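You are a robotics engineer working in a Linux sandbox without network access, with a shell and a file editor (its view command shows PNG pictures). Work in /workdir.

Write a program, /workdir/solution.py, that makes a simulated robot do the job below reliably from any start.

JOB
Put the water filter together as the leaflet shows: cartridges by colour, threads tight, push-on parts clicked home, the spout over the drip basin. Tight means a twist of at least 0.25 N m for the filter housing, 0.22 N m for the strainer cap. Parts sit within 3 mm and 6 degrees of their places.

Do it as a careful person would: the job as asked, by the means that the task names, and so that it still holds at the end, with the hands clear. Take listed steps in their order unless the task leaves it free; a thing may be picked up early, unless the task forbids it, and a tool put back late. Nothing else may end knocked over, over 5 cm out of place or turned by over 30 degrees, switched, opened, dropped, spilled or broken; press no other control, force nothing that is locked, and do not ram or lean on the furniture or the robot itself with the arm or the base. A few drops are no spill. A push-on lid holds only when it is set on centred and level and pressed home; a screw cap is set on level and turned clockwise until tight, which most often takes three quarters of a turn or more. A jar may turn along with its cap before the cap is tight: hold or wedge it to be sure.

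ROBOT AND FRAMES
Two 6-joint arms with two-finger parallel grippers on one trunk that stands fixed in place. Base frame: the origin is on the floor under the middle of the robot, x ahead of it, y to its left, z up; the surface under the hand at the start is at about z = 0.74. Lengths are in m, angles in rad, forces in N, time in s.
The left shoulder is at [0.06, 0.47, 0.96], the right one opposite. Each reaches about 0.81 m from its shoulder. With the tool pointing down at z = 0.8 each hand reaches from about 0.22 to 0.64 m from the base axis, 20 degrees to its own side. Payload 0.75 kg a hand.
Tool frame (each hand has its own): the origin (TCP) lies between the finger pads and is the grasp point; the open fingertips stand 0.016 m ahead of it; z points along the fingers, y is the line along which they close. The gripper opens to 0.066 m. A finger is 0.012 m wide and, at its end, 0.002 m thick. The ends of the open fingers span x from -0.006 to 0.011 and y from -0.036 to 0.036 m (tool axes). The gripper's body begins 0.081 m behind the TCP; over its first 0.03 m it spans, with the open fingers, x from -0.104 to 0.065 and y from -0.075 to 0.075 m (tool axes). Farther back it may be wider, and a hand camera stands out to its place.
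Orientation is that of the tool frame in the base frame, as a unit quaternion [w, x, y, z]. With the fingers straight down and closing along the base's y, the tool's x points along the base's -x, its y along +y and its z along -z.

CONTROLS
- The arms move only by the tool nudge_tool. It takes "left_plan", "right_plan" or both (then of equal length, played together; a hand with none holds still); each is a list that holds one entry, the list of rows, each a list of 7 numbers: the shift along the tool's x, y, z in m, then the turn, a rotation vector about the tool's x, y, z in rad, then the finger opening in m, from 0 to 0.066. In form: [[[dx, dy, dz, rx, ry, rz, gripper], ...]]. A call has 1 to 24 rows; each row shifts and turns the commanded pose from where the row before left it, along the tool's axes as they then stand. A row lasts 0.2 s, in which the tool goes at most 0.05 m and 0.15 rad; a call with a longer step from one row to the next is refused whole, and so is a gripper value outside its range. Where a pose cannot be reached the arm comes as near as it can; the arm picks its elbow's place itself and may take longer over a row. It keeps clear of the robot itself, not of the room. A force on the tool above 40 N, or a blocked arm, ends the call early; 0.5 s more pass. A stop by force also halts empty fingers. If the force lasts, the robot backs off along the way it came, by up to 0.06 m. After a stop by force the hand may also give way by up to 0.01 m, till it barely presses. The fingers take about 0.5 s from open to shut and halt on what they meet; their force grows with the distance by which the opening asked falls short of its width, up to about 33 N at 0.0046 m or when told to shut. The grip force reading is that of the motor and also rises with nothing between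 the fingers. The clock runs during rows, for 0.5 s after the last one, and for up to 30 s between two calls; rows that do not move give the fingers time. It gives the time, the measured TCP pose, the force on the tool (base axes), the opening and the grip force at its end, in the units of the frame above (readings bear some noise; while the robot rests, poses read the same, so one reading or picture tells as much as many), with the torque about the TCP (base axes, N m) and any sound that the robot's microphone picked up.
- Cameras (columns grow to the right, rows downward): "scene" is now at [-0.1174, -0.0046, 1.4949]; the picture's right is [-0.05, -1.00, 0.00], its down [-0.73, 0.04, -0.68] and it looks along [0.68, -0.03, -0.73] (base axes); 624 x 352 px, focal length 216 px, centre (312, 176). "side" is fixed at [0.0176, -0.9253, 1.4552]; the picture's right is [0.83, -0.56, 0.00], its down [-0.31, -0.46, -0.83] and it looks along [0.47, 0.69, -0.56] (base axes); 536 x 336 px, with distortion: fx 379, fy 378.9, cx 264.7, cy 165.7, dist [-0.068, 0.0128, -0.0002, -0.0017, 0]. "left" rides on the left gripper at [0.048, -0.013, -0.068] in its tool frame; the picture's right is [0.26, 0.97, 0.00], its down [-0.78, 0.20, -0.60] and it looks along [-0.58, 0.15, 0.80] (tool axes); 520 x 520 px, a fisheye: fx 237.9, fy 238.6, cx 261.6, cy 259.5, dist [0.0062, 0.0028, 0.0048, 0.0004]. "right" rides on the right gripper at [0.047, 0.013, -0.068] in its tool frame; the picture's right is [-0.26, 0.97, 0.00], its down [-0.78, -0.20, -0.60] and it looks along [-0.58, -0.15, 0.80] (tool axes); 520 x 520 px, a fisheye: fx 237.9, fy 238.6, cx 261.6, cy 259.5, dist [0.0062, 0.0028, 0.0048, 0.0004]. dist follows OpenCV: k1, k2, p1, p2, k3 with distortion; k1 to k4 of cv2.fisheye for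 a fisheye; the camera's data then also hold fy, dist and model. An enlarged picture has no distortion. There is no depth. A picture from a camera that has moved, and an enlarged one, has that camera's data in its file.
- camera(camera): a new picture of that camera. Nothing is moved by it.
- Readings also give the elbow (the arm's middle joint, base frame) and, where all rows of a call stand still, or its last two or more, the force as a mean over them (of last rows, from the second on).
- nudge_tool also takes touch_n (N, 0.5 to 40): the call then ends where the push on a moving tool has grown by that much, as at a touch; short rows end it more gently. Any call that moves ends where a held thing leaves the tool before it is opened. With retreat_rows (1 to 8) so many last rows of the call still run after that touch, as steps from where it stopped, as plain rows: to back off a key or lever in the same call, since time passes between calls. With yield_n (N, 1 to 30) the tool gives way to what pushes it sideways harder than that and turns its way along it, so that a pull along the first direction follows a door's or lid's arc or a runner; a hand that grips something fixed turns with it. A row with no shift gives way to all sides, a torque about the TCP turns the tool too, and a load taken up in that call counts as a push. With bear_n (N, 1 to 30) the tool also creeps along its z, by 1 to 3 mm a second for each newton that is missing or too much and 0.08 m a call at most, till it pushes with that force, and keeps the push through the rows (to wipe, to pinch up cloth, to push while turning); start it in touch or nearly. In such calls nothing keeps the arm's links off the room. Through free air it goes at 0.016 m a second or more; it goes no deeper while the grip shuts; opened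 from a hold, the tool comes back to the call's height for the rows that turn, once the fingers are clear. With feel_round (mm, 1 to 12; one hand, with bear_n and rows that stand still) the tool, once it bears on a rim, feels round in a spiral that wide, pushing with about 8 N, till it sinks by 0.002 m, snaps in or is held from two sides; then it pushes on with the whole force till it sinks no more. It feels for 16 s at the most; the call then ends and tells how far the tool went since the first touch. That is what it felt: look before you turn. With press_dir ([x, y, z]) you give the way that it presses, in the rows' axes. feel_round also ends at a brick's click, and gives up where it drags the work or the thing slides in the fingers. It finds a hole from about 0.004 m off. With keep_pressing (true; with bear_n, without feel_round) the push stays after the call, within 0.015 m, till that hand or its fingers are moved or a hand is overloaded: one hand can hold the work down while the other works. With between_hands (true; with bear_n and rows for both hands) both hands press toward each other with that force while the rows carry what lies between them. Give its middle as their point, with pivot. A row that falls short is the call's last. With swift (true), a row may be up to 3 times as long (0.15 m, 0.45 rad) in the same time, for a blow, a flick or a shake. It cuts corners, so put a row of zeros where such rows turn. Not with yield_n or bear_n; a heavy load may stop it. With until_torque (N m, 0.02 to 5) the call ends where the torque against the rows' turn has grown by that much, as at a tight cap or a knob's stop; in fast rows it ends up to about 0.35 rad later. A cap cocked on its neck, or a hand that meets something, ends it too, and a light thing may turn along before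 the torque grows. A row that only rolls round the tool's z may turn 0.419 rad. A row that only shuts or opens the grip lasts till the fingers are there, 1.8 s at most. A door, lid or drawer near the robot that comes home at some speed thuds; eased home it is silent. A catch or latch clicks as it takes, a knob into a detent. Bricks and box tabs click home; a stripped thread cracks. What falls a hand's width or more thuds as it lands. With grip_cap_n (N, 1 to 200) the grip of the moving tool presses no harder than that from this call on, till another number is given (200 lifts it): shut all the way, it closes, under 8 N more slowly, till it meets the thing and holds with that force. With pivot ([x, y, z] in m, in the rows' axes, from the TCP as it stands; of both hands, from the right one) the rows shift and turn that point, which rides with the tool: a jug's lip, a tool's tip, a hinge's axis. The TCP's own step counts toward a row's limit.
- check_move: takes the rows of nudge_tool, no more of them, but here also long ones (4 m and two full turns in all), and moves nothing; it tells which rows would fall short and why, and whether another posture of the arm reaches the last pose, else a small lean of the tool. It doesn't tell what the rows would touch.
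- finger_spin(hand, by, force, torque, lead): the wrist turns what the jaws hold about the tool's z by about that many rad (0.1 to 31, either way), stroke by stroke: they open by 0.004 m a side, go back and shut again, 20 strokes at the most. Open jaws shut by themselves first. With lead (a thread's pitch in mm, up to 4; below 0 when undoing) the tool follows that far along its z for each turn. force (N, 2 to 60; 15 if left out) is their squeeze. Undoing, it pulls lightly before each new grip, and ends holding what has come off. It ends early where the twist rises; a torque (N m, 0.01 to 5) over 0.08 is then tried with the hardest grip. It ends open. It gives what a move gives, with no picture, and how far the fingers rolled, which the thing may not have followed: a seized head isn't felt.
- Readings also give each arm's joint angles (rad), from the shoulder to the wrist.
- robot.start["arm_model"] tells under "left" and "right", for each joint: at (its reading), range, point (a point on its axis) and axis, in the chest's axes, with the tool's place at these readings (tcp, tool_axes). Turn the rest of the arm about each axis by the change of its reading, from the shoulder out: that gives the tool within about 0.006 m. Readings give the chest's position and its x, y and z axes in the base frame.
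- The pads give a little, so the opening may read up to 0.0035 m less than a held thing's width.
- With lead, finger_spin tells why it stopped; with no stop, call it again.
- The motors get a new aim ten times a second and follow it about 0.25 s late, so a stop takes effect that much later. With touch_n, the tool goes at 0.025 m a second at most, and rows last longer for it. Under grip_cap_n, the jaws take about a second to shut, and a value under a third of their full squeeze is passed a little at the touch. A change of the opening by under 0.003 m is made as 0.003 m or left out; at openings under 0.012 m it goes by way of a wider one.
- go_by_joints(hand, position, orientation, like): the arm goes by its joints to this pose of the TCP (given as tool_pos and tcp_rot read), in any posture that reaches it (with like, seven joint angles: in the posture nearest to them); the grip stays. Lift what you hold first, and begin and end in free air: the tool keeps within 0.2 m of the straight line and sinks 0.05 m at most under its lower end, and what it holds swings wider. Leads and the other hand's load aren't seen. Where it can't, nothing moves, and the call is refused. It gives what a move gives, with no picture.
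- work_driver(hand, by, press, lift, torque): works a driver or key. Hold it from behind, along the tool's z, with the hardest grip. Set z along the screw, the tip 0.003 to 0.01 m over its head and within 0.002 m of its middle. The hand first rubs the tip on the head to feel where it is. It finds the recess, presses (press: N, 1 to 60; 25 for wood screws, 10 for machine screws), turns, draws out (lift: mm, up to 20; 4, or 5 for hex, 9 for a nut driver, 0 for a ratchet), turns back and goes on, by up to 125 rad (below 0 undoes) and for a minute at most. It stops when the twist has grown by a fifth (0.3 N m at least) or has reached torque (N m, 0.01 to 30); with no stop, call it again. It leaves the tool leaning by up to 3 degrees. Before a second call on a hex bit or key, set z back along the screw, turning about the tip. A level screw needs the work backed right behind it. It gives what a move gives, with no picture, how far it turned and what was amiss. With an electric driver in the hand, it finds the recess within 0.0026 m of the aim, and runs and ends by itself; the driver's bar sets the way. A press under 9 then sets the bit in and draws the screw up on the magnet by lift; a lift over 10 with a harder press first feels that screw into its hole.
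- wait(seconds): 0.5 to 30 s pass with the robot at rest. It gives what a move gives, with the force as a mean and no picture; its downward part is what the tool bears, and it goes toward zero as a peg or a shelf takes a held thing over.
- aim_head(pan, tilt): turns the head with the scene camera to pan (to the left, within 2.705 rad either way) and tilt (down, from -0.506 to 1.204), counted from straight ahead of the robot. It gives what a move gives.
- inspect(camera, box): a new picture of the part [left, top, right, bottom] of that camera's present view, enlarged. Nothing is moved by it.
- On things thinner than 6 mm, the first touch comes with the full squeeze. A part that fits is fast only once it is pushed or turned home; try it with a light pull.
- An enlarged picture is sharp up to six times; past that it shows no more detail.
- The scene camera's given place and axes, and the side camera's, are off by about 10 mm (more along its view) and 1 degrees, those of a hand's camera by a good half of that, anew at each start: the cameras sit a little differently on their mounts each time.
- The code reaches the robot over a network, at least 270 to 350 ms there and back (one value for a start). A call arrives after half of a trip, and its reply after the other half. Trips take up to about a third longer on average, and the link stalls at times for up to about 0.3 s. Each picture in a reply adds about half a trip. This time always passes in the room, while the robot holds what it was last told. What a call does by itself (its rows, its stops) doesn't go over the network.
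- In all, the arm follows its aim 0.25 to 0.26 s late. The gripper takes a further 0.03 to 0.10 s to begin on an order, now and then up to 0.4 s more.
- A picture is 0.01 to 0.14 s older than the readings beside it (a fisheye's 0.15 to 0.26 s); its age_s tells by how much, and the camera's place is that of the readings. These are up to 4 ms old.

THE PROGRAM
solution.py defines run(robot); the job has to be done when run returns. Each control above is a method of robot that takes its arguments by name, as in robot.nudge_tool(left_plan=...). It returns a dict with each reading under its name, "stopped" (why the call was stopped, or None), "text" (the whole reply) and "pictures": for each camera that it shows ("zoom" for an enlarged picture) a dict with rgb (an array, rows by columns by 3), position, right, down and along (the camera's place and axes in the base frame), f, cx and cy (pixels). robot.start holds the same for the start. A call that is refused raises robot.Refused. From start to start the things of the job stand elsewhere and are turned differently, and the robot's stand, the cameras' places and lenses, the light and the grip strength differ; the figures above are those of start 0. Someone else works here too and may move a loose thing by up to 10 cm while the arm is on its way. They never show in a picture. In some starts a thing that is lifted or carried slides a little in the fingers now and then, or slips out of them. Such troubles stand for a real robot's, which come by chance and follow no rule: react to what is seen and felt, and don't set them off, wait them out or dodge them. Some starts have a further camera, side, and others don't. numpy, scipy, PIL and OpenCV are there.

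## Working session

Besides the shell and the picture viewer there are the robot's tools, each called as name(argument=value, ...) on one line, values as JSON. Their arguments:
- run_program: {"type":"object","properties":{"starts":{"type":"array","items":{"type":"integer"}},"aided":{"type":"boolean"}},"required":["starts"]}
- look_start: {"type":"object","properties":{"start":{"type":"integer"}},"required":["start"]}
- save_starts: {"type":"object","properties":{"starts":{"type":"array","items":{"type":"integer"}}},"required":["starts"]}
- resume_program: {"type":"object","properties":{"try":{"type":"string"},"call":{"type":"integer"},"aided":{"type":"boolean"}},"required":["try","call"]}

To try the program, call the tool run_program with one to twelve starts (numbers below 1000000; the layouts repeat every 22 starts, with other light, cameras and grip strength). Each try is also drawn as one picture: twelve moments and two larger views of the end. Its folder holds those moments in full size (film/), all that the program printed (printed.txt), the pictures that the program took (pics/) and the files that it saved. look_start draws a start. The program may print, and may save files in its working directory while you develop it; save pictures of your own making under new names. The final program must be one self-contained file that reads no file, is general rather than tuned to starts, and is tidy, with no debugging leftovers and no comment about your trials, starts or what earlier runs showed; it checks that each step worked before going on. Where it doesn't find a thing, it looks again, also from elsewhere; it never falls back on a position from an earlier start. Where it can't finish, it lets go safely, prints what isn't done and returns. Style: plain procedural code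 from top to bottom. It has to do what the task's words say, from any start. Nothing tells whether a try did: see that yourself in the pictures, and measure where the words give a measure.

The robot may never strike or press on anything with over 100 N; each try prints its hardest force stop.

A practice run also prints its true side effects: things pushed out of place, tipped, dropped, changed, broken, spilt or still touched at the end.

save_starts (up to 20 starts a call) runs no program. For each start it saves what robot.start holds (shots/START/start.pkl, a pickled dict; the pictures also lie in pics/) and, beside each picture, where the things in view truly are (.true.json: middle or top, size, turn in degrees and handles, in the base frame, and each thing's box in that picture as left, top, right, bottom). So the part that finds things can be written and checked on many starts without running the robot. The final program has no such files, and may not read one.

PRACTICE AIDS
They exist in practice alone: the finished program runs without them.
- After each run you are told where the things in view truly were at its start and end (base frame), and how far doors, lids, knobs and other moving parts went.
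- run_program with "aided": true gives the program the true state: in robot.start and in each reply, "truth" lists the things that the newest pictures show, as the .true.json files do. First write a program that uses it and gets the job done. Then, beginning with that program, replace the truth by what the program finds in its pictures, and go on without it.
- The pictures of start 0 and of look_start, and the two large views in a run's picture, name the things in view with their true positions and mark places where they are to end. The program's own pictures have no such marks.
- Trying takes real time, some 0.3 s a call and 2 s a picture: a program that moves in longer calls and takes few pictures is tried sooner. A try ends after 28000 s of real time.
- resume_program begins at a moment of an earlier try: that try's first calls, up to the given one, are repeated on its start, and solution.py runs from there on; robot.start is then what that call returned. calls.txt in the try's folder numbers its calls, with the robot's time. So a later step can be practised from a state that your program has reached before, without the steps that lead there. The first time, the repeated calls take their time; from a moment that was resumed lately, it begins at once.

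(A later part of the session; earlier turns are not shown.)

```bash
cd /workdir; cat src/j_mounting.py
```

```text
# ---------------------------------------------------------------- putting a held part on its seat

# The joints stick and have play, so a part comes to its seat from one side only, in two long steps, and with the elbow at rest.
RUN_UP, ELBOW_SLACK = np.array([0.001, 0.003]), (-0.009, 0.002)
HOVER = 0.014
TRIAL_OFFSETS = 0.0008 * np.array([(0, 0), (1, 0), (-1, 0), (0, 0), (0, 1), (0, -1), (2, 0), (-2, 0), (1, 1), (-1, -1), (1, -1), (-1, 1),
                                   (0, 0), (3, 0), (-3, 0), (0, 2), (0, -2), (2, 1), (-2, -1), (2, -1), (-2, 1)])
PRESS_FORCES = (20, 28, 33, 33)


def level_axes(hand, T):
    """The level directions at T in towards a hand's shoulder and across."""
    inward = unit((shoulder(hand) - T[:3, 3]) * [1, 1, 0])
    return np.array([inward, np.cross(UP, inward)])


def foot_of(kind):
    return surface_points(kind)[:, 2].min() * UP


def still_to_go(hand, T):
    """How far the foot of the held part is from its place at T: inwards, across and down."""
    foot = foot_of(ARMS[hand]["holds"]["kind"])
    return np.vstack([level_axes(hand, T), -UP]) @ (apply(T, foot) - apply(held_pose(hand), foot))


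def see_seat(hand, views, seat):
    """Where the hand sees a seat, given in the base's frame. The grid's goes by the basin, which has play in its frame."""
    base = see_base(hand, views)
    if ARMS[hand]["holds"]["kind"] != "grid":
        return base @ seat
    basin = next(part for part in ROOM["parts"] if part["kind"] == "basin")
    views = as_if_exact(views, base)
    others = hidden_by(hand, views[0], basin) + moved(views[0]["tool"] @ ARMS[hand]["grip"], SHAPES["grid"])
    T, share = fit_part(views, "basin", basin["T"], others, [0.001, 0.001, 0.0003, 0.002, 0.002, 0.02], 12)
    if share > 0.4:
        basin["T"] = pose([*T[:2, 3], basin["T"][2, 3]], levelled(T)[:3, :3])
    yaw = wrap(heading(basin["T"][:3, 0]) - heading((ROOM["base"] @ seat)[:3, 0]), np.pi / 2)
    return base @ pose(seat[:3, 3] + (inv(ROOM["base"]) @ basin["T"] - basin["seat"])[:3, 3] * [1, 1, 0], rot_z(yaw) @ seat[:3, :3])


def sinking(hand):
    """How the held part's foot, and how the commanded pose, shift with the aims of the three big joints while the elbow sticks."""
    arm = ARMS[hand]
    T, points, _ = chain(hand, arm["angles"])
    foot = apply(T, apply(arm["grip"], foot_of(arm["holds"]["kind"])))
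    at_wrist, at_foot = [jacobian(hand, arm["angles"], point)[:3, :3] for point in (points[3], foot)]
    return at_wrist - at_foot * [0, 0, 1], at_wrist


def line_up(robot, hand, seat, seen, height, run_up):
    """Holds the part this high over its seat, with or without the run-up to it, going by pictures that show both.

    Returns the seat as the hand sees it, or None if the part is gone or has slid so that it can't be put on.
    """
    arm = ARMS[hand]
    part, axes = arm["holds"], level_axes(hand, seen)
    rise = 0.005 if part["kind"] == "ring" else 0.014
    for _ in range(4):
        by_shoulder, by_elbow = (axes[0] @ sinking(hand)[1] / -sinking(hand)[1][2])[1:]
        short_by = run_up * (RUN_UP + [by_shoulder * (height - part["sink"]), 0])
        ready = shifted(seen, height * UP - short_by @ axes) @ inv(arm["grip"])
        above = shifted(ready, rise * UP - run_up * np.array([rise * (by_shoulder + min(abs(by_elbow), 1)) / 2, RUN_UP[1]]) @ axes)
        if height_over(hand, seen) < height - 0.004:
            slide(robot, hand, shifted(tool(hand), (above - tool(hand))[2, 3] * UP), stride=0.005)
        if not (still_held(hand) and slide(robot, hand, above, ready, stride=0.004) and still_held(hand)):
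            return None
        views = [look(robot, hand), look_at(robot, hand, part["kind"], held_pose(hand))]
        see_grip(hand, views)
        seen = see_seat(hand, views, seat)
        if np.isinf(tool_costs(hand, seen[None] @ inv(arm["grip"]), arm["width"], surroundings(), height, True)[0]):
            return None
        to_go, askew = still_to_go(hand, seen) - [*short_by, height], difference(seen, held_pose(hand))[3:] / DEG
        square = np.hypot(*askew[:2]) < 1.5 and (abs(askew[2]) < 0.7 or len(spins(part["kind"])) != 4)
        if square and (abs(to_go) < ([0.0016, 0.003, 0.005] if run_up else [0.003, 0.003, 0.006])).all():
            break
    return seen


def lower(robot, hand, T):
    """Lowers the held part past the rim of its seat at T and, unless it is stopped there, right down. Returns how high it stays."""
    rim, axes, slack = ARMS[hand]["holds"]["sink"], np.vstack([level_axes(hand, T), -UP]), 0
    for last in (False, True):
        moves, commands = sinking(hand)
        moves, to_go = axes @ moves, still_to_go(hand, T) - [0, 0, rim]
        step = np.linalg.solve(moves, to_go)
        step[0] *= not last or step[0] * ARMS[hand]["way"][0] > 0.001
        step[2] = np.clip(step[2] * (1 + 0.5 * last) + slack, *ELBOW_SLACK) - slack
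        step[1] += ((to_go[2] + 0.006 if last else to_go[2] / 2) - moves[2] @ step) / moves[2, 1]
        slack += step[2]
        glide(robot, hand, commands @ step)
        if not still_held(hand):
            return np.inf
    if 0.001 < still_to_go(hand, T)[2] < rim - 0.0025:
        glide(robot, hand, -(still_to_go(hand, T)[2] + 0.004) * UP)
    return still_to_go(hand, T)[2] if still_held(hand) else np.inf


def put_on(robot, hand, seen):
    """Brings the held part down on its seat; where it meets the rim it is raised and tried again. False if it has to be regripped."""
    arm = ARMS[hand]
    part, seat = arm["holds"], inv(ROOM["base"]) @ seen
    hover = part["sink"] + HOVER * (0.6 if part["kind"] == "ring" else 1)
    if part["kind"] in HEADROOM:
        seen = line_up(robot, hand, seat, seen, headroom(part), False)
        if seen is None or not slide(robot, hand, shifted(seen, (hover + 0.008) * UP) @ inv(arm["grip"]), stride=0.006):
            return False
    for offset in TRIAL_OFFSETS @ level_axes(hand, seen) @ ROOM["base"][:3, :3]:
        seen = line_up(robot, hand, shifted(seat, offset), seen, hover, True)
        if seen is None:
            return False
        height = lower(robot, hand, seen)
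        if 0.003 < height < part["sink"] - 0.006 and part["kind"] != "ring":
            push(robot, hand, apply(arm["grip"], np.zeros(3)), 12)
            height = min(height_over(hand, seen), 0.002)
        if not still_held(hand):
            return False
        if height < (0.009 if part["kind"] == "ring" else 0.003):
            let_go(robot, hand)
            return True
    return False


def clicked(part):
    return part["kind"] in CLICKED and HEARD["clicks"] > part["clicks"]


def seated(robot, hand, part):
    """Looks whether a part that was let go rests on its seat, however it is turned about its axis, and notes where it is."""
    kind, released = part["kind"], inv(ROOM["base"]) @ part["T"]
    part.update(T=ROOM["base"] @ pose(part["seat"][:3, 3], levelled(released)[:3, :3]), on=True)
    views = [look(robot, hand), look_at(robot, hand, kind, part["T"])]
    views = as_if_exact(views, see_base(hand, views))
    others, released = hidden_by(hand, views[0], part), ROOM["base"] @ released
    lean = 0.03 if part["sink"] > 0.01 and kind != "ring" else 0.003
    home, share = fit_part(views, kind, part["T"], others, [0.0007, 0.0007, 0.001, lean, lean, 0.1], 12)
    loose, other = max([fit_part(views, kind, T, others, [0.004, 0.004, 0.004, 0.12, 0.12, 0.1], 32) for T in (part["T"], released)],
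                       key=lambda result: result[1])
    off = apply(loose, foot_of(kind)) - apply(part["T"], foot_of(kind))
    astray = np.hypot(*off[:2]) > 0.003 or off[2] > np.clip(0.4 * part["sink"], 0.0018, 0.003) or np.arccos(loose[2, 2]) > 3 * DEG + 2 * lean
    if clicked(part) or share > 0.3 and not (astray and other > 1.15 * share + 0.02):
        part.update(T=home, level=True)
        return True
    part.update(T=loose if other > 0.4 else None, last=loose, level=False, on=False)
    return False


# ---------------------------------------------------------------- turning and pressing parts home

STROKE_STEP = 8 * DEG


def widest_swing(part, angle):
    """The hand, the grip's width and the tool's poses in the base's frame for the longest swing, of up to angle, about a part's axis."""
    tools, widths, for_mounting = grips(part["kind"])
    solids, best = surroundings(part), (0, None)
    round_part = len(spins(part["kind"])) > 4
    steps = int(abs(angle) / STROKE_STEP - 0.01) + 1
    turns = np.arange(steps + 1 + 45 * round_part) * angle / steps
    for hand, width in itertools.product(SIDE, np.unique(widths[for_mounting])):
        swings = levelled(part["T"]) @ pose(R=rot_z(turns)) @ tools[for_mounting & (widths == width)][:, None]
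        cost = tool_costs(hand, swings.reshape(-1, 4, 4), width, solids, 0.01).reshape(swings.shape[:2])
        fine = (np.maximum(cost[:, 1:], cost[:, :-1]) < 8) & (abs(np.diff(angles_for(hand, swings), axis=1)).max(2) < 0.45)
        for first in range(len(turns) - steps):
            lengths = np.cumprod(fine[:, first:first + steps], 1).sum(1)
            for k in np.flatnonzero(lengths):
                worth = lengths[k] / (1 + 0.1 * cost[k, first:first + lengths[k] + 1].mean())
                if worth > best[0]:
                    best = (worth, (hand, width, inv(ROOM["base"]) @ swings[k, first:first + lengths[k] + 1]))
    return best[1]


def reach_for(robot, hand, at):
    """Goes to where a tool pose, given in the base's frame, is backed off. Returns the base as the hand sees it there."""
    ARMS[hand]["opening"] = WIDE_OPEN
    travel(robot, hand, angles_for(hand, ROOM["base"] @ at @ pose([0, 0, -BACK_OFF])))
    return see_base(hand, [look(robot, hand)])


def stroke(robot, hand, axis, steps, twist_wanted):
    """Turns the gripped part clockwise about an upright axis, till the twist stops it. Returns how far, and whether it did.

    The base is loose and gives way to every stroke, so each one also draws it a little back to where it first stood.
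    """
    start = tool(hand)
    drift = np.clip(0.4 * (ROOM["home"] - ROOM["base"])[:3, 3], -0.003, 0.003)
    poses = np.array([shifted(turned_about(axis, rot_z(-k * STROKE_STEP)) @ start, drift * k / steps - 0.002 * UP) for k in range(1, steps + 1)])
    path = angles_for(hand, poses)
    reply = follow(robot, hand, path[np.cumprod(~np.isnan(path).any(1)) > 0], rest=0, free=False, until_torque=twist_wanted)
    return -difference(tool(hand), start)[5], "torque" in str(reply["stopped"])


def screw_tight(robot, part):
    """Turns a seated part clockwise, stroke by stroke, till it is right down and two strokes in a row end against the twist."""
    pitch, depth, twist_wanted = THREADS[part["kind"]]
    plan = widest_swing(part, -144 * DEG)
    if plan is None:
        return False
    hand, width, swing = plan
    turned = 0.0
    for _ in range(3):
        base, stops = reach_for(robot, hand, swing[0]), 0
        approach(robot, hand, shifted(base @ swing[0], -min(turned / (2 * np.pi) * pitch, depth) * UP), width)
        for _ in range(int(1.5 * depth / pitch * 2 * np.pi / STROKE_STEP / (len(swing) - 1)) + 2):
            set_opening(robot, hand, 0, grip_cap_n=200)
            if ARMS[hand]["gap"] < width - 0.008:
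                break
            angle, stopped = stroke(robot, hand, (base @ part["seat"])[:3, 3], len(swing) - 1, twist_wanted)
            turned, stops = turned + angle, stops + 1 if stopped else 0
            ARMS[hand]["opening"] = opening_for(width)
            ease(robot, hand)
            sunk = min(turned / (2 * np.pi) * pitch, depth)
            part["T"] = shifted(seat_of(part), -sunk * UP)
            if stops == 2:
                break
            base = see_base(hand, [look(robot, hand)])
            reached = int(np.clip(angle / STROKE_STEP, 0, len(swing) - 1))
            path = angles_for(hand, shifted(base @ swing[reached::-1], -sunk * UP))
            follow(robot, hand, path[~np.isnan(path).any(1)])
        ARMS[hand]["opening"] = opening_for(width)
        back_off(robot, hand)
        if stops == 2 and screwed_down(robot, hand, part) > depth - 0.002:
            return True
    return False


def screwed_down(robot, hand, part):
    """How far a threaded part is seen to have sunk from where it was put on."""
    views = [look(robot, hand), look_at(robot, hand, part["kind"], part["T"])]
    views = as_if_exact(views, see_base(hand, views))
    others, spread = hidden_by(hand, views[0], part), [0.0005, 0.0005, 0.002, 0.003, 0.003, 0.01]
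    part["T"] = max([fit_part(views, part["kind"], shifted(seat_of(part), -share * THREADS[part["kind"]][1] * UP), others, spread, 16)
                     for share in (0, 0.5, 1)], key=lambda result: result[1])[0]
    return (seat_of(part) - part["T"])[2, 3]


def turn_left(part):
    """How far a seated part still has to turn about its axis."""
    return wrap(heading(seat_of(part)[:3, 0]) - heading(part["T"][:3, 0]))


def swivel(robot, part):
    """Turns a seated spout or elbow till it points the way that the leaflet shows."""
    for _ in range(6):
        plan = widest_swing(part, turn_left(part)) if abs(turn_left(part)) > 2.5 * DEG else None
        if plan is None:
            break
        hand, width, swing = plan
        grip = inv(ROOM["base"] @ swing[0]) @ levelled(part["T"])
        swing = reach_for(robot, hand, swing[0]) @ swing
        approach(robot, hand, swing[0], width)
        set_opening(robot, hand, 0, grip_cap_n=200)
        ARMS[hand].update(holds=part, grip=grip, width=width, slipped=False)
        path = angles_for(hand, swing[1:])
        follow(robot, hand, path[~np.isnan(path).any(1)], rest=2, free=False)
        let_go(robot, hand)
        if not seated(robot, hand, part):
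            return False
    return abs(turn_left(part)) < 5 * DEG


def pressing_pose(part):
    """The hand, the tool's pose in the base's frame and its point with which a part is best pressed: on its top or the spout's collar."""
    top = 0.032 if part["kind"] == "spout" else surface_points(part["kind"])[:, 2].max()
    azimuth, lean = np.reshape(np.meshgrid(np.arange(-90, 91, 7.5) * DEG, np.arange(0, 61, 7.5) * DEG), (2, -1))
    points = np.array([FINGER_X, 0, FINGER_END]) + np.minimum(lean / (12 * DEG), 1)[:, None] * [0.0055, 0, 0]
    tools = pose(apply(part["T"], top * UP), leaning(azimuth, lean)) @ pose(-points)
    width = 0.01 if part["kind"] == "spout" else -0.012
    solids = surroundings(part) + shape_of(part)[3:] * (part["kind"] == "spout")
    cost = np.array([tool_costs(hand, tools, width, solids, 0.01) + 4 * angles_for(hand, tools)[:, 3] ** 2 for hand in SIDE])
    side, k = np.unravel_index(np.nanargmin(cost), cost.shape)
    return (list(SIDE)[side], inv(ROOM["base"]) @ tools[k], points[k]) if np.isfinite(cost[side, k]) else None


def press_home(robot, part):
    """Presses a seated part, harder each time, till it is heard to click."""
    plan = pressing_pose(part)
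    if plan is None or clicked(part):
        return clicked(part)
    hand, at, point = plan
    at = reach_for(robot, hand, at) @ at
    if part["kind"] == "spout":
        approach(robot, hand, shifted(at, 0.003 * UP), 0.01)
        set_opening(robot, hand, 0, grip_cap_n=200)
    else:
        ARMS[hand]["opening"] = 0
        slide(robot, hand, shifted(at, 0.012 * UP))
        trim(robot, hand, shifted(at, 0.005 * UP), point, (0.0015, 0.002, 3 * DEG))
        glide(robot, hand, (at - tool(hand))[2, 3] * UP - 0.003 * UP)
    for force in PRESS_FORCES:
        push(robot, hand, point, force)
        if clicked(part):
            break
    if part["kind"] == "spout":
        set_opening(robot, hand, opening_for(0.01))
    else:
        slide(robot, hand, shifted(tool(hand), 0.012 * UP), stride=0.006)
    back_off(robot, hand)
    return clicked(part)


# ---------------------------------------------------------------- one part, from the table to its place


def look_over(robot, part):
    """Brings the nearer hand to where its camera has a good view of a part's seat. Returns that hand."""
    middle = seat_of(part)[:3, 3]
    hand = min(SIDE, key=lambda side: np.linalg.norm(shoulder(side) - middle))
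    at = pose(middle + surface_points(part["kind"])[:, 2].max() * UP, leaning(heading(middle - shoulder(hand)), 20 * DEG))
    ARMS[hand]["opening"] = WIDE_OPEN
    travel(robot, hand, within_reach(hand, at @ pose([0, 0, -0.08])))
    return hand


def bring(robot, part):
    """Takes a part, regrips it on the table where that is needed, and puts it on its seat. True once it is seen to be there."""
    for _ in range(20):
        if part["T"] is None and not find_again(robot, part):
            return False
        if np.linalg.norm((part["T"] - seat_of(part))[:3, 3]) < 0.012 and upright(part["T"]):
            if seated(robot, look_over(robot, part), part):
                return True
            if part["T"] is None:
                continue
        plan = plan_grip(part)
        if plan is None:
            return False
        hand, at, width, place, _ = plan
        if not take(robot, hand, part, at, width):
            continue
        if place is None:
            seat = carry(robot, hand, seatings(part), headroom(part))
            if seat is not None and put_on(robot, hand, seat) and seated(robot, hand, part):
                return True
            if seat is not None and still_held(hand):
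                slide(robot, hand, shifted(tool(hand), max(headroom(part) - height_over(hand, seat), 0) * UP), stride=0.008)
        if still_held(hand):
            put_down(robot, hand, place)
    return False


def mount_part(robot, part):
    """Does one step of the leaflet and checks it, beginning again if the part comes off its seat while it is swivelled."""
    kind = part["kind"]
    for _ in range(4):
        if not bring(robot, part):
            return False
        if kind in THREADS:
            return screw_tight(robot, part)
        if len(spins(kind)) > 1 or swivel(robot, part):
            return kind not in CLICKED or press_home(robot, part) or press_home(robot, part)
        if part["on"]:
            return False
    return False
```

```bash
cd /workdir; cat src/e_arm.py src/i_handling.py
```

```text
# ---------------------------------------------------------------- the arms' geometry

SIDE = dict(left=-1, right=1)
UPPER_ARM, FOREARM, HAND_LENGTH = np.array([0.05955, 0, 0.3]), 0.3, 0.1998
ARMS = {}


def shoulder(hand):
    return np.array([0.06, -0.47 * SIDE[hand], 0.96])


def chain(hand, angles):
    """For joint angles (any stack of six): the tool's pose, a point on each joint's axis and these axes."""
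    a = np.moveaxis(np.asarray(angles), -1, 0)
    waist = rot_z(a[0])
    fore = waist @ rot_y(a[1] + a[2])
    rolled = fore @ rot_z(a[3])
    R = rolled @ rot_y(a[4]) @ rot_z(a[5])
    elbow = shoulder(hand) + waist @ rot_y(a[1]) @ UPPER_ARM
    wrist = elbow + FOREARM * fore[..., 2]
    root = 0 * elbow + shoulder(hand)
    axes = [waist[..., 2], waist[..., 1], waist[..., 1], fore[..., 2], rolled[..., 1], R[..., 2]]
    return pose(wrist + HAND_LENGTH * R[..., 2], R), np.stack([root, root, elbow] + 3 * [wrist], -2), np.stack(axes, -2)


def solve_chain(hand, T):
    """The joint angles, elbow up and wrist bent down, for tool poses; nan where out of reach."""
    w = T[..., :3, 3] - HAND_LENGTH * T[..., :3, 2] - shoulder(hand)
    upper, crook = np.linalg.norm(UPPER_ARM), np.arctan2(UPPER_ARM[0], UPPER_ARM[2])
    cosine = (np.sum(w * w, -1) - upper ** 2 - FOREARM ** 2) / (2 * upper * FOREARM)
    bend = np.arccos(np.where(abs(cosine) <= 1, cosine, np.nan))
    raised = np.arctan2(np.hypot(w[..., 0], w[..., 1]), w[..., 2]) - crook
    raised = raised - np.arctan2(FOREARM * np.sin(bend), upper + FOREARM * np.cos(bend))
    M = np.swapaxes(rot_z(heading(w)) @ rot_y(raised + bend + crook), -1, -2) @ T[..., :3, :3]
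    return np.stack([heading(w), raised, bend + crook, heading(M[..., 2]), np.arccos(np.clip(M[..., 2, 2], -1, 1)),
                     np.arctan2(M[..., 2, 1], -M[..., 2, 0])], -1)


def jacobian(hand, angles, point):
    """How each joint shifts a point of the tool and turns the tool."""
    _, points, axes = chain(hand, angles)
    return np.hstack([np.cross(axes, point - points), axes]).T


def loads(hand, angles):
    """The torque of the arm's own weight about each joint."""
    T, points, axes = chain(hand, angles)
    masses = [(1, 8, 0.35 * points[..., 1, :] + 0.65 * points[..., 2, :]), (2, 8, (points[..., 2, :] + points[..., 3, :]) / 2),
              (5, 7, T[..., :3, 3] + T[..., :3, :3] @ [-0.012, 0, -0.105])]
    return sum(weight * np.cross(axes, centre[..., None, :] - points)[..., 2] * -(np.arange(6) <= last).astype(float)
               for last, weight, centre in masses)


# An arm's faults: six joint offsets, six sags under load, the shift of its stand and the turn of its camera.
FAULT_USUAL = np.concatenate([np.zeros(6), [0, 0, 0, -0.01, -0.015, 0], np.zeros(6)])
FAULT_SPREAD = np.concatenate([[0.04, 0.02, 0.02, 0.05, 0.05, 0.05], [1e-6, 0.001, 0.002, 0.01, 0.01, 0.01], [0.02] * 3, [0.008] * 3])


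def true_pose(hand, angles, faults=None):
    """Where the tool really is when the joints read these angles."""
    faults = ARMS[hand]["faults"] if faults is None else faults
    return shifted(chain(hand, angles + faults[:6] + faults[6:12] * loads(hand, angles))[0], faults[12:15])


def angles_for(hand, T):
    """What the joints have to read for the tool to be really at T."""
    faults = ARMS[hand]["faults"]
    angles = solve_chain(hand, shifted(T, -faults[12:15]))
    return angles - faults[:6] - faults[6:12] * loads(hand, angles - faults[:6])


def tool(hand):
    return true_pose(hand, ARMS[hand]["angles"])


def mount(hand, faults=None):
    """The camera's pose in the tool's frame. Its turn is reckoned about the fingertips, whose place in the picture is known."""
    faults = ARMS[hand]["faults"] if faults is None else faults
    return turned_about(np.array([FINGER_X, 0, FINGER_END]), turn(faults[15:])) @ ARMS[hand]["mount"]


def learn_faults(hand):
    """Fits the arm's faults to all places from which its camera has seen the base."""
    arm = ARMS[hand]
    angles, cameras, weights = [np.array(column) for column in zip(*arm["sightings"])]

    def misfit(u):
        faults = FAULT_USUAL + u * FAULT_SPREAD
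        off = cameras @ inv(true_pose(hand, angles, faults) @ mount(hand, faults))
        shift = np.einsum("nij,nj->ni", off[:, :3], cameras[:, :, 3]) - cameras[:, :3, 3]
        return np.append(np.einsum("nij,nj->ni", weights, np.hstack([shift, turn_vector(off[:, :3, :3])])), u)

    best = least_squares(misfit, (arm["faults"] - FAULT_USUAL) / FAULT_SPREAD, loss="soft_l1", f_scale=2)
    arm["faults"] = FAULT_USUAL + best.x * FAULT_SPREAD
    return best.fun[:6 * len(angles)].reshape(-1, 6)


# ---------------------------------------------------------------- moving the arms

DROOP = np.array([0, 0.0027, 0.0023, 0, 0.008, 0])
PLAY = np.array([0.0045, 0.0065, 0.005, 0.001, 0.001, 0.002])
PLAY_PER_LOAD = np.array([0, 0.0008, 0, 0, 0, 0])
SOFTNESS = np.array([0.015, 0.0038, 0.0038, 0.018, 0.014, 0.02])
HEARD = dict(clicks=0)


def quaternion_pose(p, q):
    return pose(p, Rotation.from_quat(np.roll(q, -1)).as_matrix())


def note_readings(reply):
    HEARD["clicks"] += any(word in str(reply.get("heard")) for word in ("snap", "click"))
    for hand, arm in ARMS.items():
        arm["read"] = quaternion_pose(reply[hand + "_tool_pos"], reply[hand + "_tcp_rot"])
        told = np.array(reply[hand + "_joint angles"])[[0, 1, 3, 4, 5, 6]] * ([1, 1, 1, 1, 1, 1] if hand == "right" else [-1, 1, 1, -1, 1, -1])
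        arm["angles"] = told + joint_step(hand, told, arm["read"])
        arm["gap"] = reply[hand + "_finger_gap"]
        arm["wrench"] = np.append(reply.get(hand + "_mean force", reply[hand + "_ft_force"]), reply[hand + "_torque"])


def joint_step(hand, angles, T):
    """The small change of the angles that brings the chain's tool to T."""
    now = chain(hand, angles)[0]
    scale = np.array([1, 1, 1, 0.15, 0.15, 0.15])
    J = jacobian(hand, angles, now[:3, 3]) * scale[:, None]
    return np.linalg.solve(J.T @ J + 1e-4 * np.eye(6), J.T @ (difference(T, now) * scale))


def meet_arms(robot):
    for hand in SIDE:
        ARMS[hand] = dict(faults=FAULT_USUAL, sightings=[], way=np.zeros(6), bias=np.zeros(6), opening=WIDE_OPEN, holds=None, slipped=False)
    note_readings(robot.start)
    for hand, arm in ARMS.items():
        arm["aim"] = arm["angles"].copy()
        arm["lens"] = make_view(robot.start["pictures"][hand])
        arm["told_mount"] = arm["mount"] = inv(arm["read"]) @ arm["lens"]["T"]


def lag(hand, angles, way):
    """How far the joints come to rest from their aim: they droop, and friction holds them back on their way."""
    load = loads(hand, angles)
    return DROOP * load - way * (PLAY + PLAY_PER_LOAD * abs(load))


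def send(robot, hand, aims, **options):
    """Commands the joint angles aims, one row for each (more where the step is too long), and notes the readings."""
    arm, rows = ARMS[hand], []
    before = chain(hand, arm["aim"])[0]
    for T in chain(hand, np.array(aims))[0]:
        step = inv(before) @ T
        turned = turn_vector(step[:3, :3])
        count = int(max(np.linalg.norm(step[:3, 3]) / 0.048, np.linalg.norm(turned) / 0.145)) + 1
        rows += [[*(turn(-turned * k / count) @ step[:3, 3] / count), *(turned / count), arm["opening"]] for k in range(count)]
        before = T
    for first in range(0, len(rows), 24):
        reply = robot.nudge_tool(**{hand + "_plan": [np.array(rows[first:first + 24]).tolist()]}, **options)
        note_readings(reply)
        if reply["stopped"]:
            break
    arm["aim"] = np.array(aims[-1])
    if reply["stopped"] or "out of reach" in reply["text"]:
        settle_aim(robot, hand, arm["angles"] - lag(hand, arm["angles"], 0))
    arm["slipped"] |= "left the tool" in str(reply["stopped"])
    return reply


def follow(robot, hand, path, rest=1, free=True, **options):
    """Takes the joints through the angles of path, one row for each, with their lag allowed for.

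    A move that ends in free air tells how much the lag differs from what was expected.
    """
    arm, aims = ARMS[hand], []
    turning_point = arm["angles"]
    for angles in path:
        going = abs(angles - turning_point) > 0.002
        arm["way"] = np.where(going, np.sign(angles - turning_point), arm["way"])
        turning_point = np.where(going, angles, turning_point)
        aims.append(angles - lag(hand, angles, arm["way"]) - arm["bias"])
    reply = send(robot, hand, aims + aims[-1:] * rest, **options)
    if free and not reply["stopped"] and abs(arm["angles"] - path[-1]).max() < 0.04:
        arm["bias"] = np.clip(arm["bias"] + 0.6 * (arm["angles"] - path[-1]), -0.03, 0.03)
    return reply


def settle_aim(robot, hand, angles):
    """Goes to these angles by the joints, after which the commanded pose is known exactly."""
    T = chain(hand, angles)[0]
    told = np.insert(angles, 2, 0) * [SIDE[hand], 1, 1, 1, SIDE[hand], 1, SIDE[hand]]
    try:
        note_readings(robot.go_by_joints(hand=hand, position=T[:3, 3].tolist(), like=told.tolist(),
                                         orientation=np.roll(Rotation.from_matrix(T[:3, :3]).as_quat(), 1).tolist()))
        ARMS[hand].update(aim=angles, way=np.zeros(6), bias=np.zeros(6))
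    except robot.Refused:
        ARMS[hand].update(aim=ARMS[hand]["angles"], way=np.zeros(6), bias=-lag(hand, ARMS[hand]["angles"], 0))


def ease(robot, hand):
    """Takes the push off whatever the hand bears on, so that it doesn't spring when it comes free."""
    arm = ARMS[hand]
    send(robot, hand, [arm["angles"] - lag(hand, arm["angles"], 0.5 * arm["way"]) - arm["bias"]] * 2)


def glide(robot, hand, shift):
    """Shifts the commanded pose without turning it, which the arm follows most exactly."""
    rows = int(np.linalg.norm(shift) / 0.003) + 1
    shares = np.minimum(np.arange(1, rows + 2) / rows, 1)[:, None]
    aims = solve_chain(hand, shifted(chain(hand, ARMS[hand]["aim"])[0], shares * shift))
    if not np.isnan(aims).any():
        send(robot, hand, aims)


def creep(robot, hand, step, rows=1):
    """Moves the joints by a small step from where they are, taking up the play of those that turn round."""
    arm = ARMS[hand]
    way = np.where(step != 0, np.sign(step), arm["way"])
    start = arm["aim"] + 0.9 * (lag(hand, arm["angles"], arm["way"]) - lag(hand, arm["angles"], way))
    arm["way"] = way
    return send(robot, hand, [start + step * min(k / rows, 1) for k in range(1, rows + 2)])


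def correct(robot, hand, goal, point, within):
    """One step that brings a point riding with the tool towards its goal, sparing joints that would move too little.

    within is what counts as near enough sideways, in height and in tilt. Returns False if it is near enough already.
    """
    arm = ARMS[hand]
    scale = 1 / np.repeat(within, [2, 1, 3])
    now = tool(hand) @ pose(point)
    error = difference(goal @ pose(point), now)
    rows = int(np.linalg.norm(error[:3]) / 0.003) + 1
    error = error * scale
    if max(np.hypot(*error[:2]), abs(error[2]), np.linalg.norm(error[3:])) < 1:
        return False
    J = jacobian(hand, arm["angles"], now[:3, 3]) * scale[:, None]
    options = []
    for moving in itertools.product((False, True), repeat=6):
        step = np.linalg.solve((J * moving).T @ (J * moving) + np.eye(6) / (0.02 * rows) ** 2, (J * moving).T @ error)
        doubt = np.where(step * arm["way"] > 0, 0.0003, 0.15 * PLAY + 0.0003) * moving
        options.append((np.sum((error - J @ step) ** 2) + np.sum((J * doubt) ** 2), step))
    creep(robot, hand, min(options, key=lambda option: option[0])[1], rows)
    return True


def trim(robot, hand, goal, point, within=(0.001, 0.0012, 1.5 * DEG)):
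    for _ in range(3):
        if not correct(robot, hand, goal, point, within):
            break


def push(robot, hand, point, force):
    """Pushes straight down through a point of the tool, by aiming each soft joint beyond where it is, and eases off."""
    arm = ARMS[hand]
    torques = jacobian(hand, arm["angles"], apply(tool(hand), point))[:3].T @ (-force * UP)
    full = arm["angles"] - lag(hand, arm["angles"], np.tanh(torques)) - arm["bias"] + SOFTNESS * torques
    send(robot, hand, [*np.linspace(arm["aim"], full, 8), full, full, full])
    send(robot, hand, np.linspace(arm["aim"], arm["angles"] - lag(hand, arm["angles"], 0) - arm["bias"], 5))
    arm["way"] = np.zeros(6)


def set_opening(robot, hand, opening, **options):
    ARMS[hand]["opening"] = float(np.clip(opening, 0, WIDE_OPEN))
    send(robot, hand, [ARMS[hand]["aim"]] * 2, **options)


def joint_line(hand, start, end, pace=1.0):
    """Angles from start to end, one for each row, setting off and arriving gently."""
    poses = chain(hand, np.linspace(start, end, 9))[0]
    steps = inv(poses[:-1]) @ poses[1:]
    rows = 8 * max(np.linalg.norm(steps[:, :3, 3], axis=1).max() / 0.042, np.linalg.norm(turn_vector(steps[:, :3, :3]), axis=1).max() / 0.12,
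                   abs(end - start).max() / 1.2) / pace
    speed = np.minimum(1, np.minimum(np.arange(1, int(rows) + 4), np.arange(int(rows) + 3, 0, -1)) / 2.5)
    return start + (end - start) * (np.cumsum(speed) / speed.sum())[:, None]


def straight_line(start, end, stride):
    """Poses from start to end, one for each row."""
    step = difference(end, start)
    count = int(max(np.linalg.norm(step[:3]), 0.3 * np.linalg.norm(step[3:])) / stride) + 1
    return np.array([twist(step * k / count, start[:3, 3]) @ start for k in range(1, count + 1)])


def slide(robot, hand, *goals, stride=0.012):
    """Moves the tool straight to each of the goals. Where something holds it back it eases off, and the result is False."""
    path = np.vstack([angles_for(hand, straight_line(a, b, stride)) for a, b in zip((tool(hand), *goals), goals)])
    path = path[~np.isnan(path).any(1)]
    if not len(path) or follow(robot, hand, path)["stopped"]:
        return False
    if np.linalg.norm((tool(hand) - true_pose(hand, path[-1]))[:3, 3]) > 0.012:
        ARMS[hand]["bias"] = np.zeros(6)
        ease(robot, hand)
        return False
    return True


# ---------------------------------------------------------------- the hands' cameras


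def hand_view(hand, picture):
    view = make_view(picture)
    read = view["T"] @ inv(ARMS[hand]["told_mount"])
    view["angles"] = ARMS[hand]["angles"] + joint_step(hand, ARMS[hand]["angles"], read)
    view["tool"] = true_pose(hand, view["angles"])
    view["T"] = view["tool"] @ mount(hand)
    return view


def look(robot, hand):
    return hand_view(hand, robot.camera(camera=hand)["pictures"][hand])


def look_closely(robot, hand, points):
    """An enlarged picture from a hand's camera that shows these points."""
    pixels = project(dict(ARMS[hand]["lens"], T=tool(hand) @ mount(hand)), points)
    low, high = pixels.min(0), pixels.max(0)
    half = np.clip((high - low).max() / 2 + 12, 105, 150)
    middle = np.clip((low + high) / 2, half + 1, 519 - half)
    reply = robot.inspect(camera=hand, box=np.append(middle - half, middle + half).tolist())
    return hand_view(hand, reply["pictures"]["zoom"])


# ---------------------------------------------------------------- seeing what the hand works on


def hidden_by(hand, view, *left_out):
    """All that a hand's picture shows besides some parts: the table, the other things and the fingers."""
    return TABLE + surroundings(*left_out) + moved(view["tool"], fingers(ARMS[hand]["gap"]))


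def fit_part(views, kind, T, others, spread, reach):
    motion, share, count, _ = fit(views, moved(T, SHAPES[kind]), others, T[:3, 3], np.diag(spread), reach)
    return motion @ T, share * min(count / 30, 1)


def look_at(robot, hand, kind, T):
    """An enlarged picture of a part at T, or of its lower end if it is tall."""
    points = apply(T, surface_points(kind))
    return look_closely(robot, hand, points[points[:, 2] < points[:, 2].min() + 0.09])


def locate_stand(hand, view, stand):
    """Finds exactly where a stand is, and with it what rests on it."""
    load, stand["last"] = [part for part in ROOM["parts"] if part["T"] is not None and rests_on(stand, part)], stand["T"]
    score, T = find_part(view, stand, hidden_by(hand, view, stand, *load), 0.13)
    if score > CONVINCING:
        for thing in (stand, *load):
            thing["T"] = T @ inv(stand["last"]) @ thing["T"]


def locate(robot, hand, part):
    """Finds exactly where a part rests, from where the hand is. False if it is not about where it was expected."""
    kind, expected, stand = part["kind"], part["T"], stand_of(part["kind"])
    view = classify(balanced(look(robot, hand)))
    if rests_on(stand, part):
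        locate_stand(hand, view, stand)
    part["last"] = part["T"]
    others = hidden_by(hand, view, part)
    score, T = find_part(view, part, others, 0.13)
    if score < CONVINCING:
        part.update(T=None, level=False, missed=part["missed"] + [expected])
        return False
    tilt = 0.03 if kind == "spout" or not part["level"] else 0.01
    part["T"] = fit_part([view, look_at(robot, hand, kind, T)], kind, T, others, [0.002, 0.002, 0.001, tilt, tilt, 0.05], 12)[0]
    part["missed"] = []
    closest = min(np.linalg.norm(turn_vector(part["T"][:3, :3] @ rot_z(spin) @ expected[:3, :3].T)) for spin in spins(kind))
    return np.linalg.norm((part["T"] - expected)[:3, 3]) < 0.025 and closest < 15 * DEG


def see_grip(hand, views):
    """Finds how the held part lies in the fingers: about as it was taken, unless the pictures show that it has slid or tipped."""
    arm, at = ARMS[hand], views[0]["tool"]
    solids, others, pinch = SHAPES[arm["holds"]["kind"]], hidden_by(hand, views[0]), apply(at, [FINGER_X, 0, 0.008])
    if arm["holds"]["kind"] == "ring" and arm["gap"] < 0.05:
        return

    def laid(T, spread, reach):
        motion, share, count, _ = fit(views, moved(T, solids), others, pinch, np.diag(spread) @ np.kron(np.eye(2), at[:3, :3].T), reach)
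        return share * min(count / 60, 1), motion @ T

    firm, guesses = laid(at @ arm["grip"], [0.001, 0.0005, 0.001, 0.003, 0.01, 0.008], 10), [at @ arm["grip"]]
    if firm[0] < 0.48:
        ways = [turned_about(pinch, turn(angle * DEG * at[:3, 1])) @ guesses[0] for angle in range(-54, 55, 6)]
        places = grid_of(np.arange(-0.012, 0.013, 0.002), np.arange(-0.006, 0.031, 0.002)) @ at[:3, [0, 2, 1]].T
        guesses += [T for _, T in search(unexplained(classify(balanced(views[0])), others), solids, ways, places, np.inf)[:5]]
    slid = max([laid(T, [0.004, 0.0007, 0.004, 0.03, 0.12, 0.05], 32) for T in guesses], key=lambda option: option[0])
    share, T = slid if slid[0] > 1.1 * firm[0] + 0.02 else firm
    if share > 0.3:
        arm["grip"] = inv(at) @ T


def see_base(hand, views):
    """The base's pose as this hand sees it from where it is, or as noted if it is hidden. Notes where the base has slid to."""
    arm, at = ARMS[hand], views[0]["tool"]
    around = TABLE + moved(at, fingers(arm["gap"]))
    around += [solid for part in ROOM["parts"] if part["T"] is not None and not part["on"]
               for solid in moved(held_pose(hand) if part is arm["holds"] else part["T"], SHAPES[part["kind"]])]
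    load = [solid for part in ROOM["parts"] if part["on"] for solid in moved(inv(ROOM["base"]), shape_of(part))]
    best = (0.4, ROOM["base"])
    for within in (0, 0.03, 0.13):
        start = seek_base(classify(balanced(views[0])), around, within) if within else ROOM["base"]
        if start is not None:
            freedom = np.diag([0.003, 0.003, 0.002, 0.006, 0.006, 0.012])
            motion, share, count, _ = fit(views, moved(start, BASE), around + moved(start, load), at[:3, 3], freedom, 16)
            best = max(best, (share * min(count / 40, 1), motion @ start), key=lambda option: option[0])
        if best[0] > 0.55:
            break
    shift_base(best[1])
    return best[1]


def as_if_exact(views, base):
    """The views with their cameras moved so that the base, which they show at this pose, lies where it is noted."""
    return [dict(view, T=ROOM["base"] @ inv(base) @ view["T"], tool=ROOM["base"] @ inv(base) @ view["tool"]) for view in views]


# ---------------------------------------------------------------- taking parts and setting them down

SQUEEZE, TOUCH = dict(ring=8, gauze=12), 4


def held_pose(hand):
    return tool(hand) @ ARMS[hand]["grip"]


def above_table(at):
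    """The tool's pose, raised if its fingertips would touch the table."""
    corners = apply(at, [(FINGER_X + x, y, FINGER_END) for x in (-0.006, 0.006) for y in (-0.03, 0.03)])
    return shifted(at, max(TABLE_TOP + 0.0003 - corners[:, 2].min(), 0) * UP)


def approach(robot, hand, at, width):
    """Brings the open fingers from their backed-off pose round a part."""
    ARMS[hand]["opening"] = opening_for(width)
    slide(robot, hand, at @ pose([0, 0, -0.035]))
    slide(robot, hand, at, stride=0.008)
    trim(robot, hand, at, np.array([0, 0, 0.01]))


def back_off(robot, hand):
    slide(robot, hand, tool(hand) @ pose([0, 0, -BACK_OFF]))


def still_held(hand):
    """Whether the part is still between the fingers, as their opening shows. One that is gone counts as lost."""
    arm = ARMS[hand]
    if arm["holds"] is not None and (arm["slipped"] or arm["gap"] < (0.3 if arm["holds"]["kind"] == "ring" else 0.4) * arm["width"]):
        arm["holds"].update(T=None, last=held_pose(hand), level=False)
        arm.update(holds=None, opening=WIDE_OPEN)
    return arm["holds"] is not None


def take(robot, hand, part, at, width):
    """Grips a part with the tool at a pose, corrected by a look from near by, and lifts it."""
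    arm = ARMS[hand]
    grip, expected = inv(at) @ part["T"], part["T"]
    arm["opening"] = WIDE_OPEN
    travel(robot, hand, angles_for(hand, at @ pose([0, 0, -BACK_OFF])))
    if not locate(robot, hand, part):
        return False
    if len(spins(part["kind"])) > 4:
        part["T"] = pose(part["T"][:3, 3], turn_onto(expected[:3, 2], part["T"][:3, 2]) @ expected[:3, :3])
    else:
        part["T"] = min(part["T"] @ pose(R=rot_z(spins(part["kind"]))), key=lambda T: np.linalg.norm(difference(T, expected)[3:]))
    at = above_table(part["T"] @ inv(grip))
    if np.isinf(strain(angles_for(hand, at), True)):
        return False
    approach(robot, hand, at, width)
    if part["kind"] == "ring" and not rests_on(stand_of("ring"), part):
        push(robot, hand, np.array([FINGER_X, 0, FINGER_END]), TOUCH)
    set_opening(robot, hand, 0, grip_cap_n=SQUEEZE.get(part["kind"], 200))
    missed = difference(inv(tool(hand)) @ at, np.eye(4)) * [1, 0, 1, 0, 1, 0]
    arm.update(holds=part, grip=twist(missed, np.zeros(3)) @ inv(at) @ part["T"], width=width, taken_at=tool(hand), slipped=False)
    slide(robot, hand, shifted(tool(hand), lift_for(part) * UP), stride=0.008)
    return still_held(hand)


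def let_go(robot, hand):
    """Opens the fingers and backs off the way they came."""
    arm = ARMS[hand]
    ease(robot, hand)
    arm["holds"]["T"] = held_pose(hand)
    set_opening(robot, hand, opening_for(arm["width"]), grip_cap_n=200)
    arm["holds"] = None
    back_off(robot, hand)


def best_pose(hand, places, rise):
    """Of some places, each with a cost, the pose for the held part that suits the arm best; None if none will do."""
    arm = ARMS[hand]
    poses = [(T @ pose(R=rot_z(spin)), extra) for T, extra in places for spin in spins(arm["holds"]["kind"])]
    for lenient in (False, True) if poses else ():
        tools = np.array([T for T, _ in poses]) @ inv(arm["grip"])
        cost = tool_costs(hand, tools, arm["width"], surroundings(), rise, lenient) + [extra for _, extra in poses]
        if np.isfinite(cost.min()):
            return poses[cost.argmin()][0]
    return None


def carry(robot, hand, places, rise):
    """Carries the held part to over the best of some places. Returns its pose there, None if that can't be done."""
    T = best_pose(hand, places, rise)
    if T is not None:
        travel(robot, hand, angles_for(hand, shifted(T, rise * UP) @ inv(ARMS[hand]["grip"])))
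    return T if still_held(hand) else None


def height_over(hand, T):
    return (held_pose(hand) - T)[2, 3]


def touch_down(robot, hand, T):
    """Lowers the held part step by step till it rests on something, which should be when it is at T."""
    slide(robot, hand, shifted(tool(hand), -0.008 * UP), stride=0.004)
    asked = height_over(hand, T)
    while asked > -0.004 and height_over(hand, T) - asked < 0.006 and still_held(hand):
        step = min(asked + 0.0045, 0.007)
        glide(robot, hand, -step * UP)
        asked -= step


def put_down(robot, hand, place=None):
    """Sets the held part down: at this place or, if it has slid so that this won't do, at any free one or where it was taken."""
    arm = ARMS[hand]
    part, T = arm["holds"], None
    for _ in range(3):
        T = None if place is None else carry(robot, hand, [(place, 0)], LIFT)
        for lying in (False, True):
            if T is None and still_held(hand):
                T = carry(robot, hand, [(free, 0) for free in resting_places(part["kind"], lying, surroundings())], LIFT)
        before, place = arm["grip"], T
        if T is None:
            break
        see_grip(hand, [look(robot, hand)])
        if (abs(difference(arm["grip"], before)) < np.repeat([0.006, 3 * DEG], 3)).all():
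            break
    if T is None and still_held(hand):
        T = arm["taken_at"] @ arm["grip"]
        travel(robot, hand, angles_for(hand, shifted(arm["taken_at"], LIFT * UP)))
    if still_held(hand):
        touch_down(robot, hand, T)
    if still_held(hand):
        let_go(robot, hand)
        part.update(T=shifted(T, (part["T"] - T)[:3, 3] * [1, 1, 0]), level=True)
```

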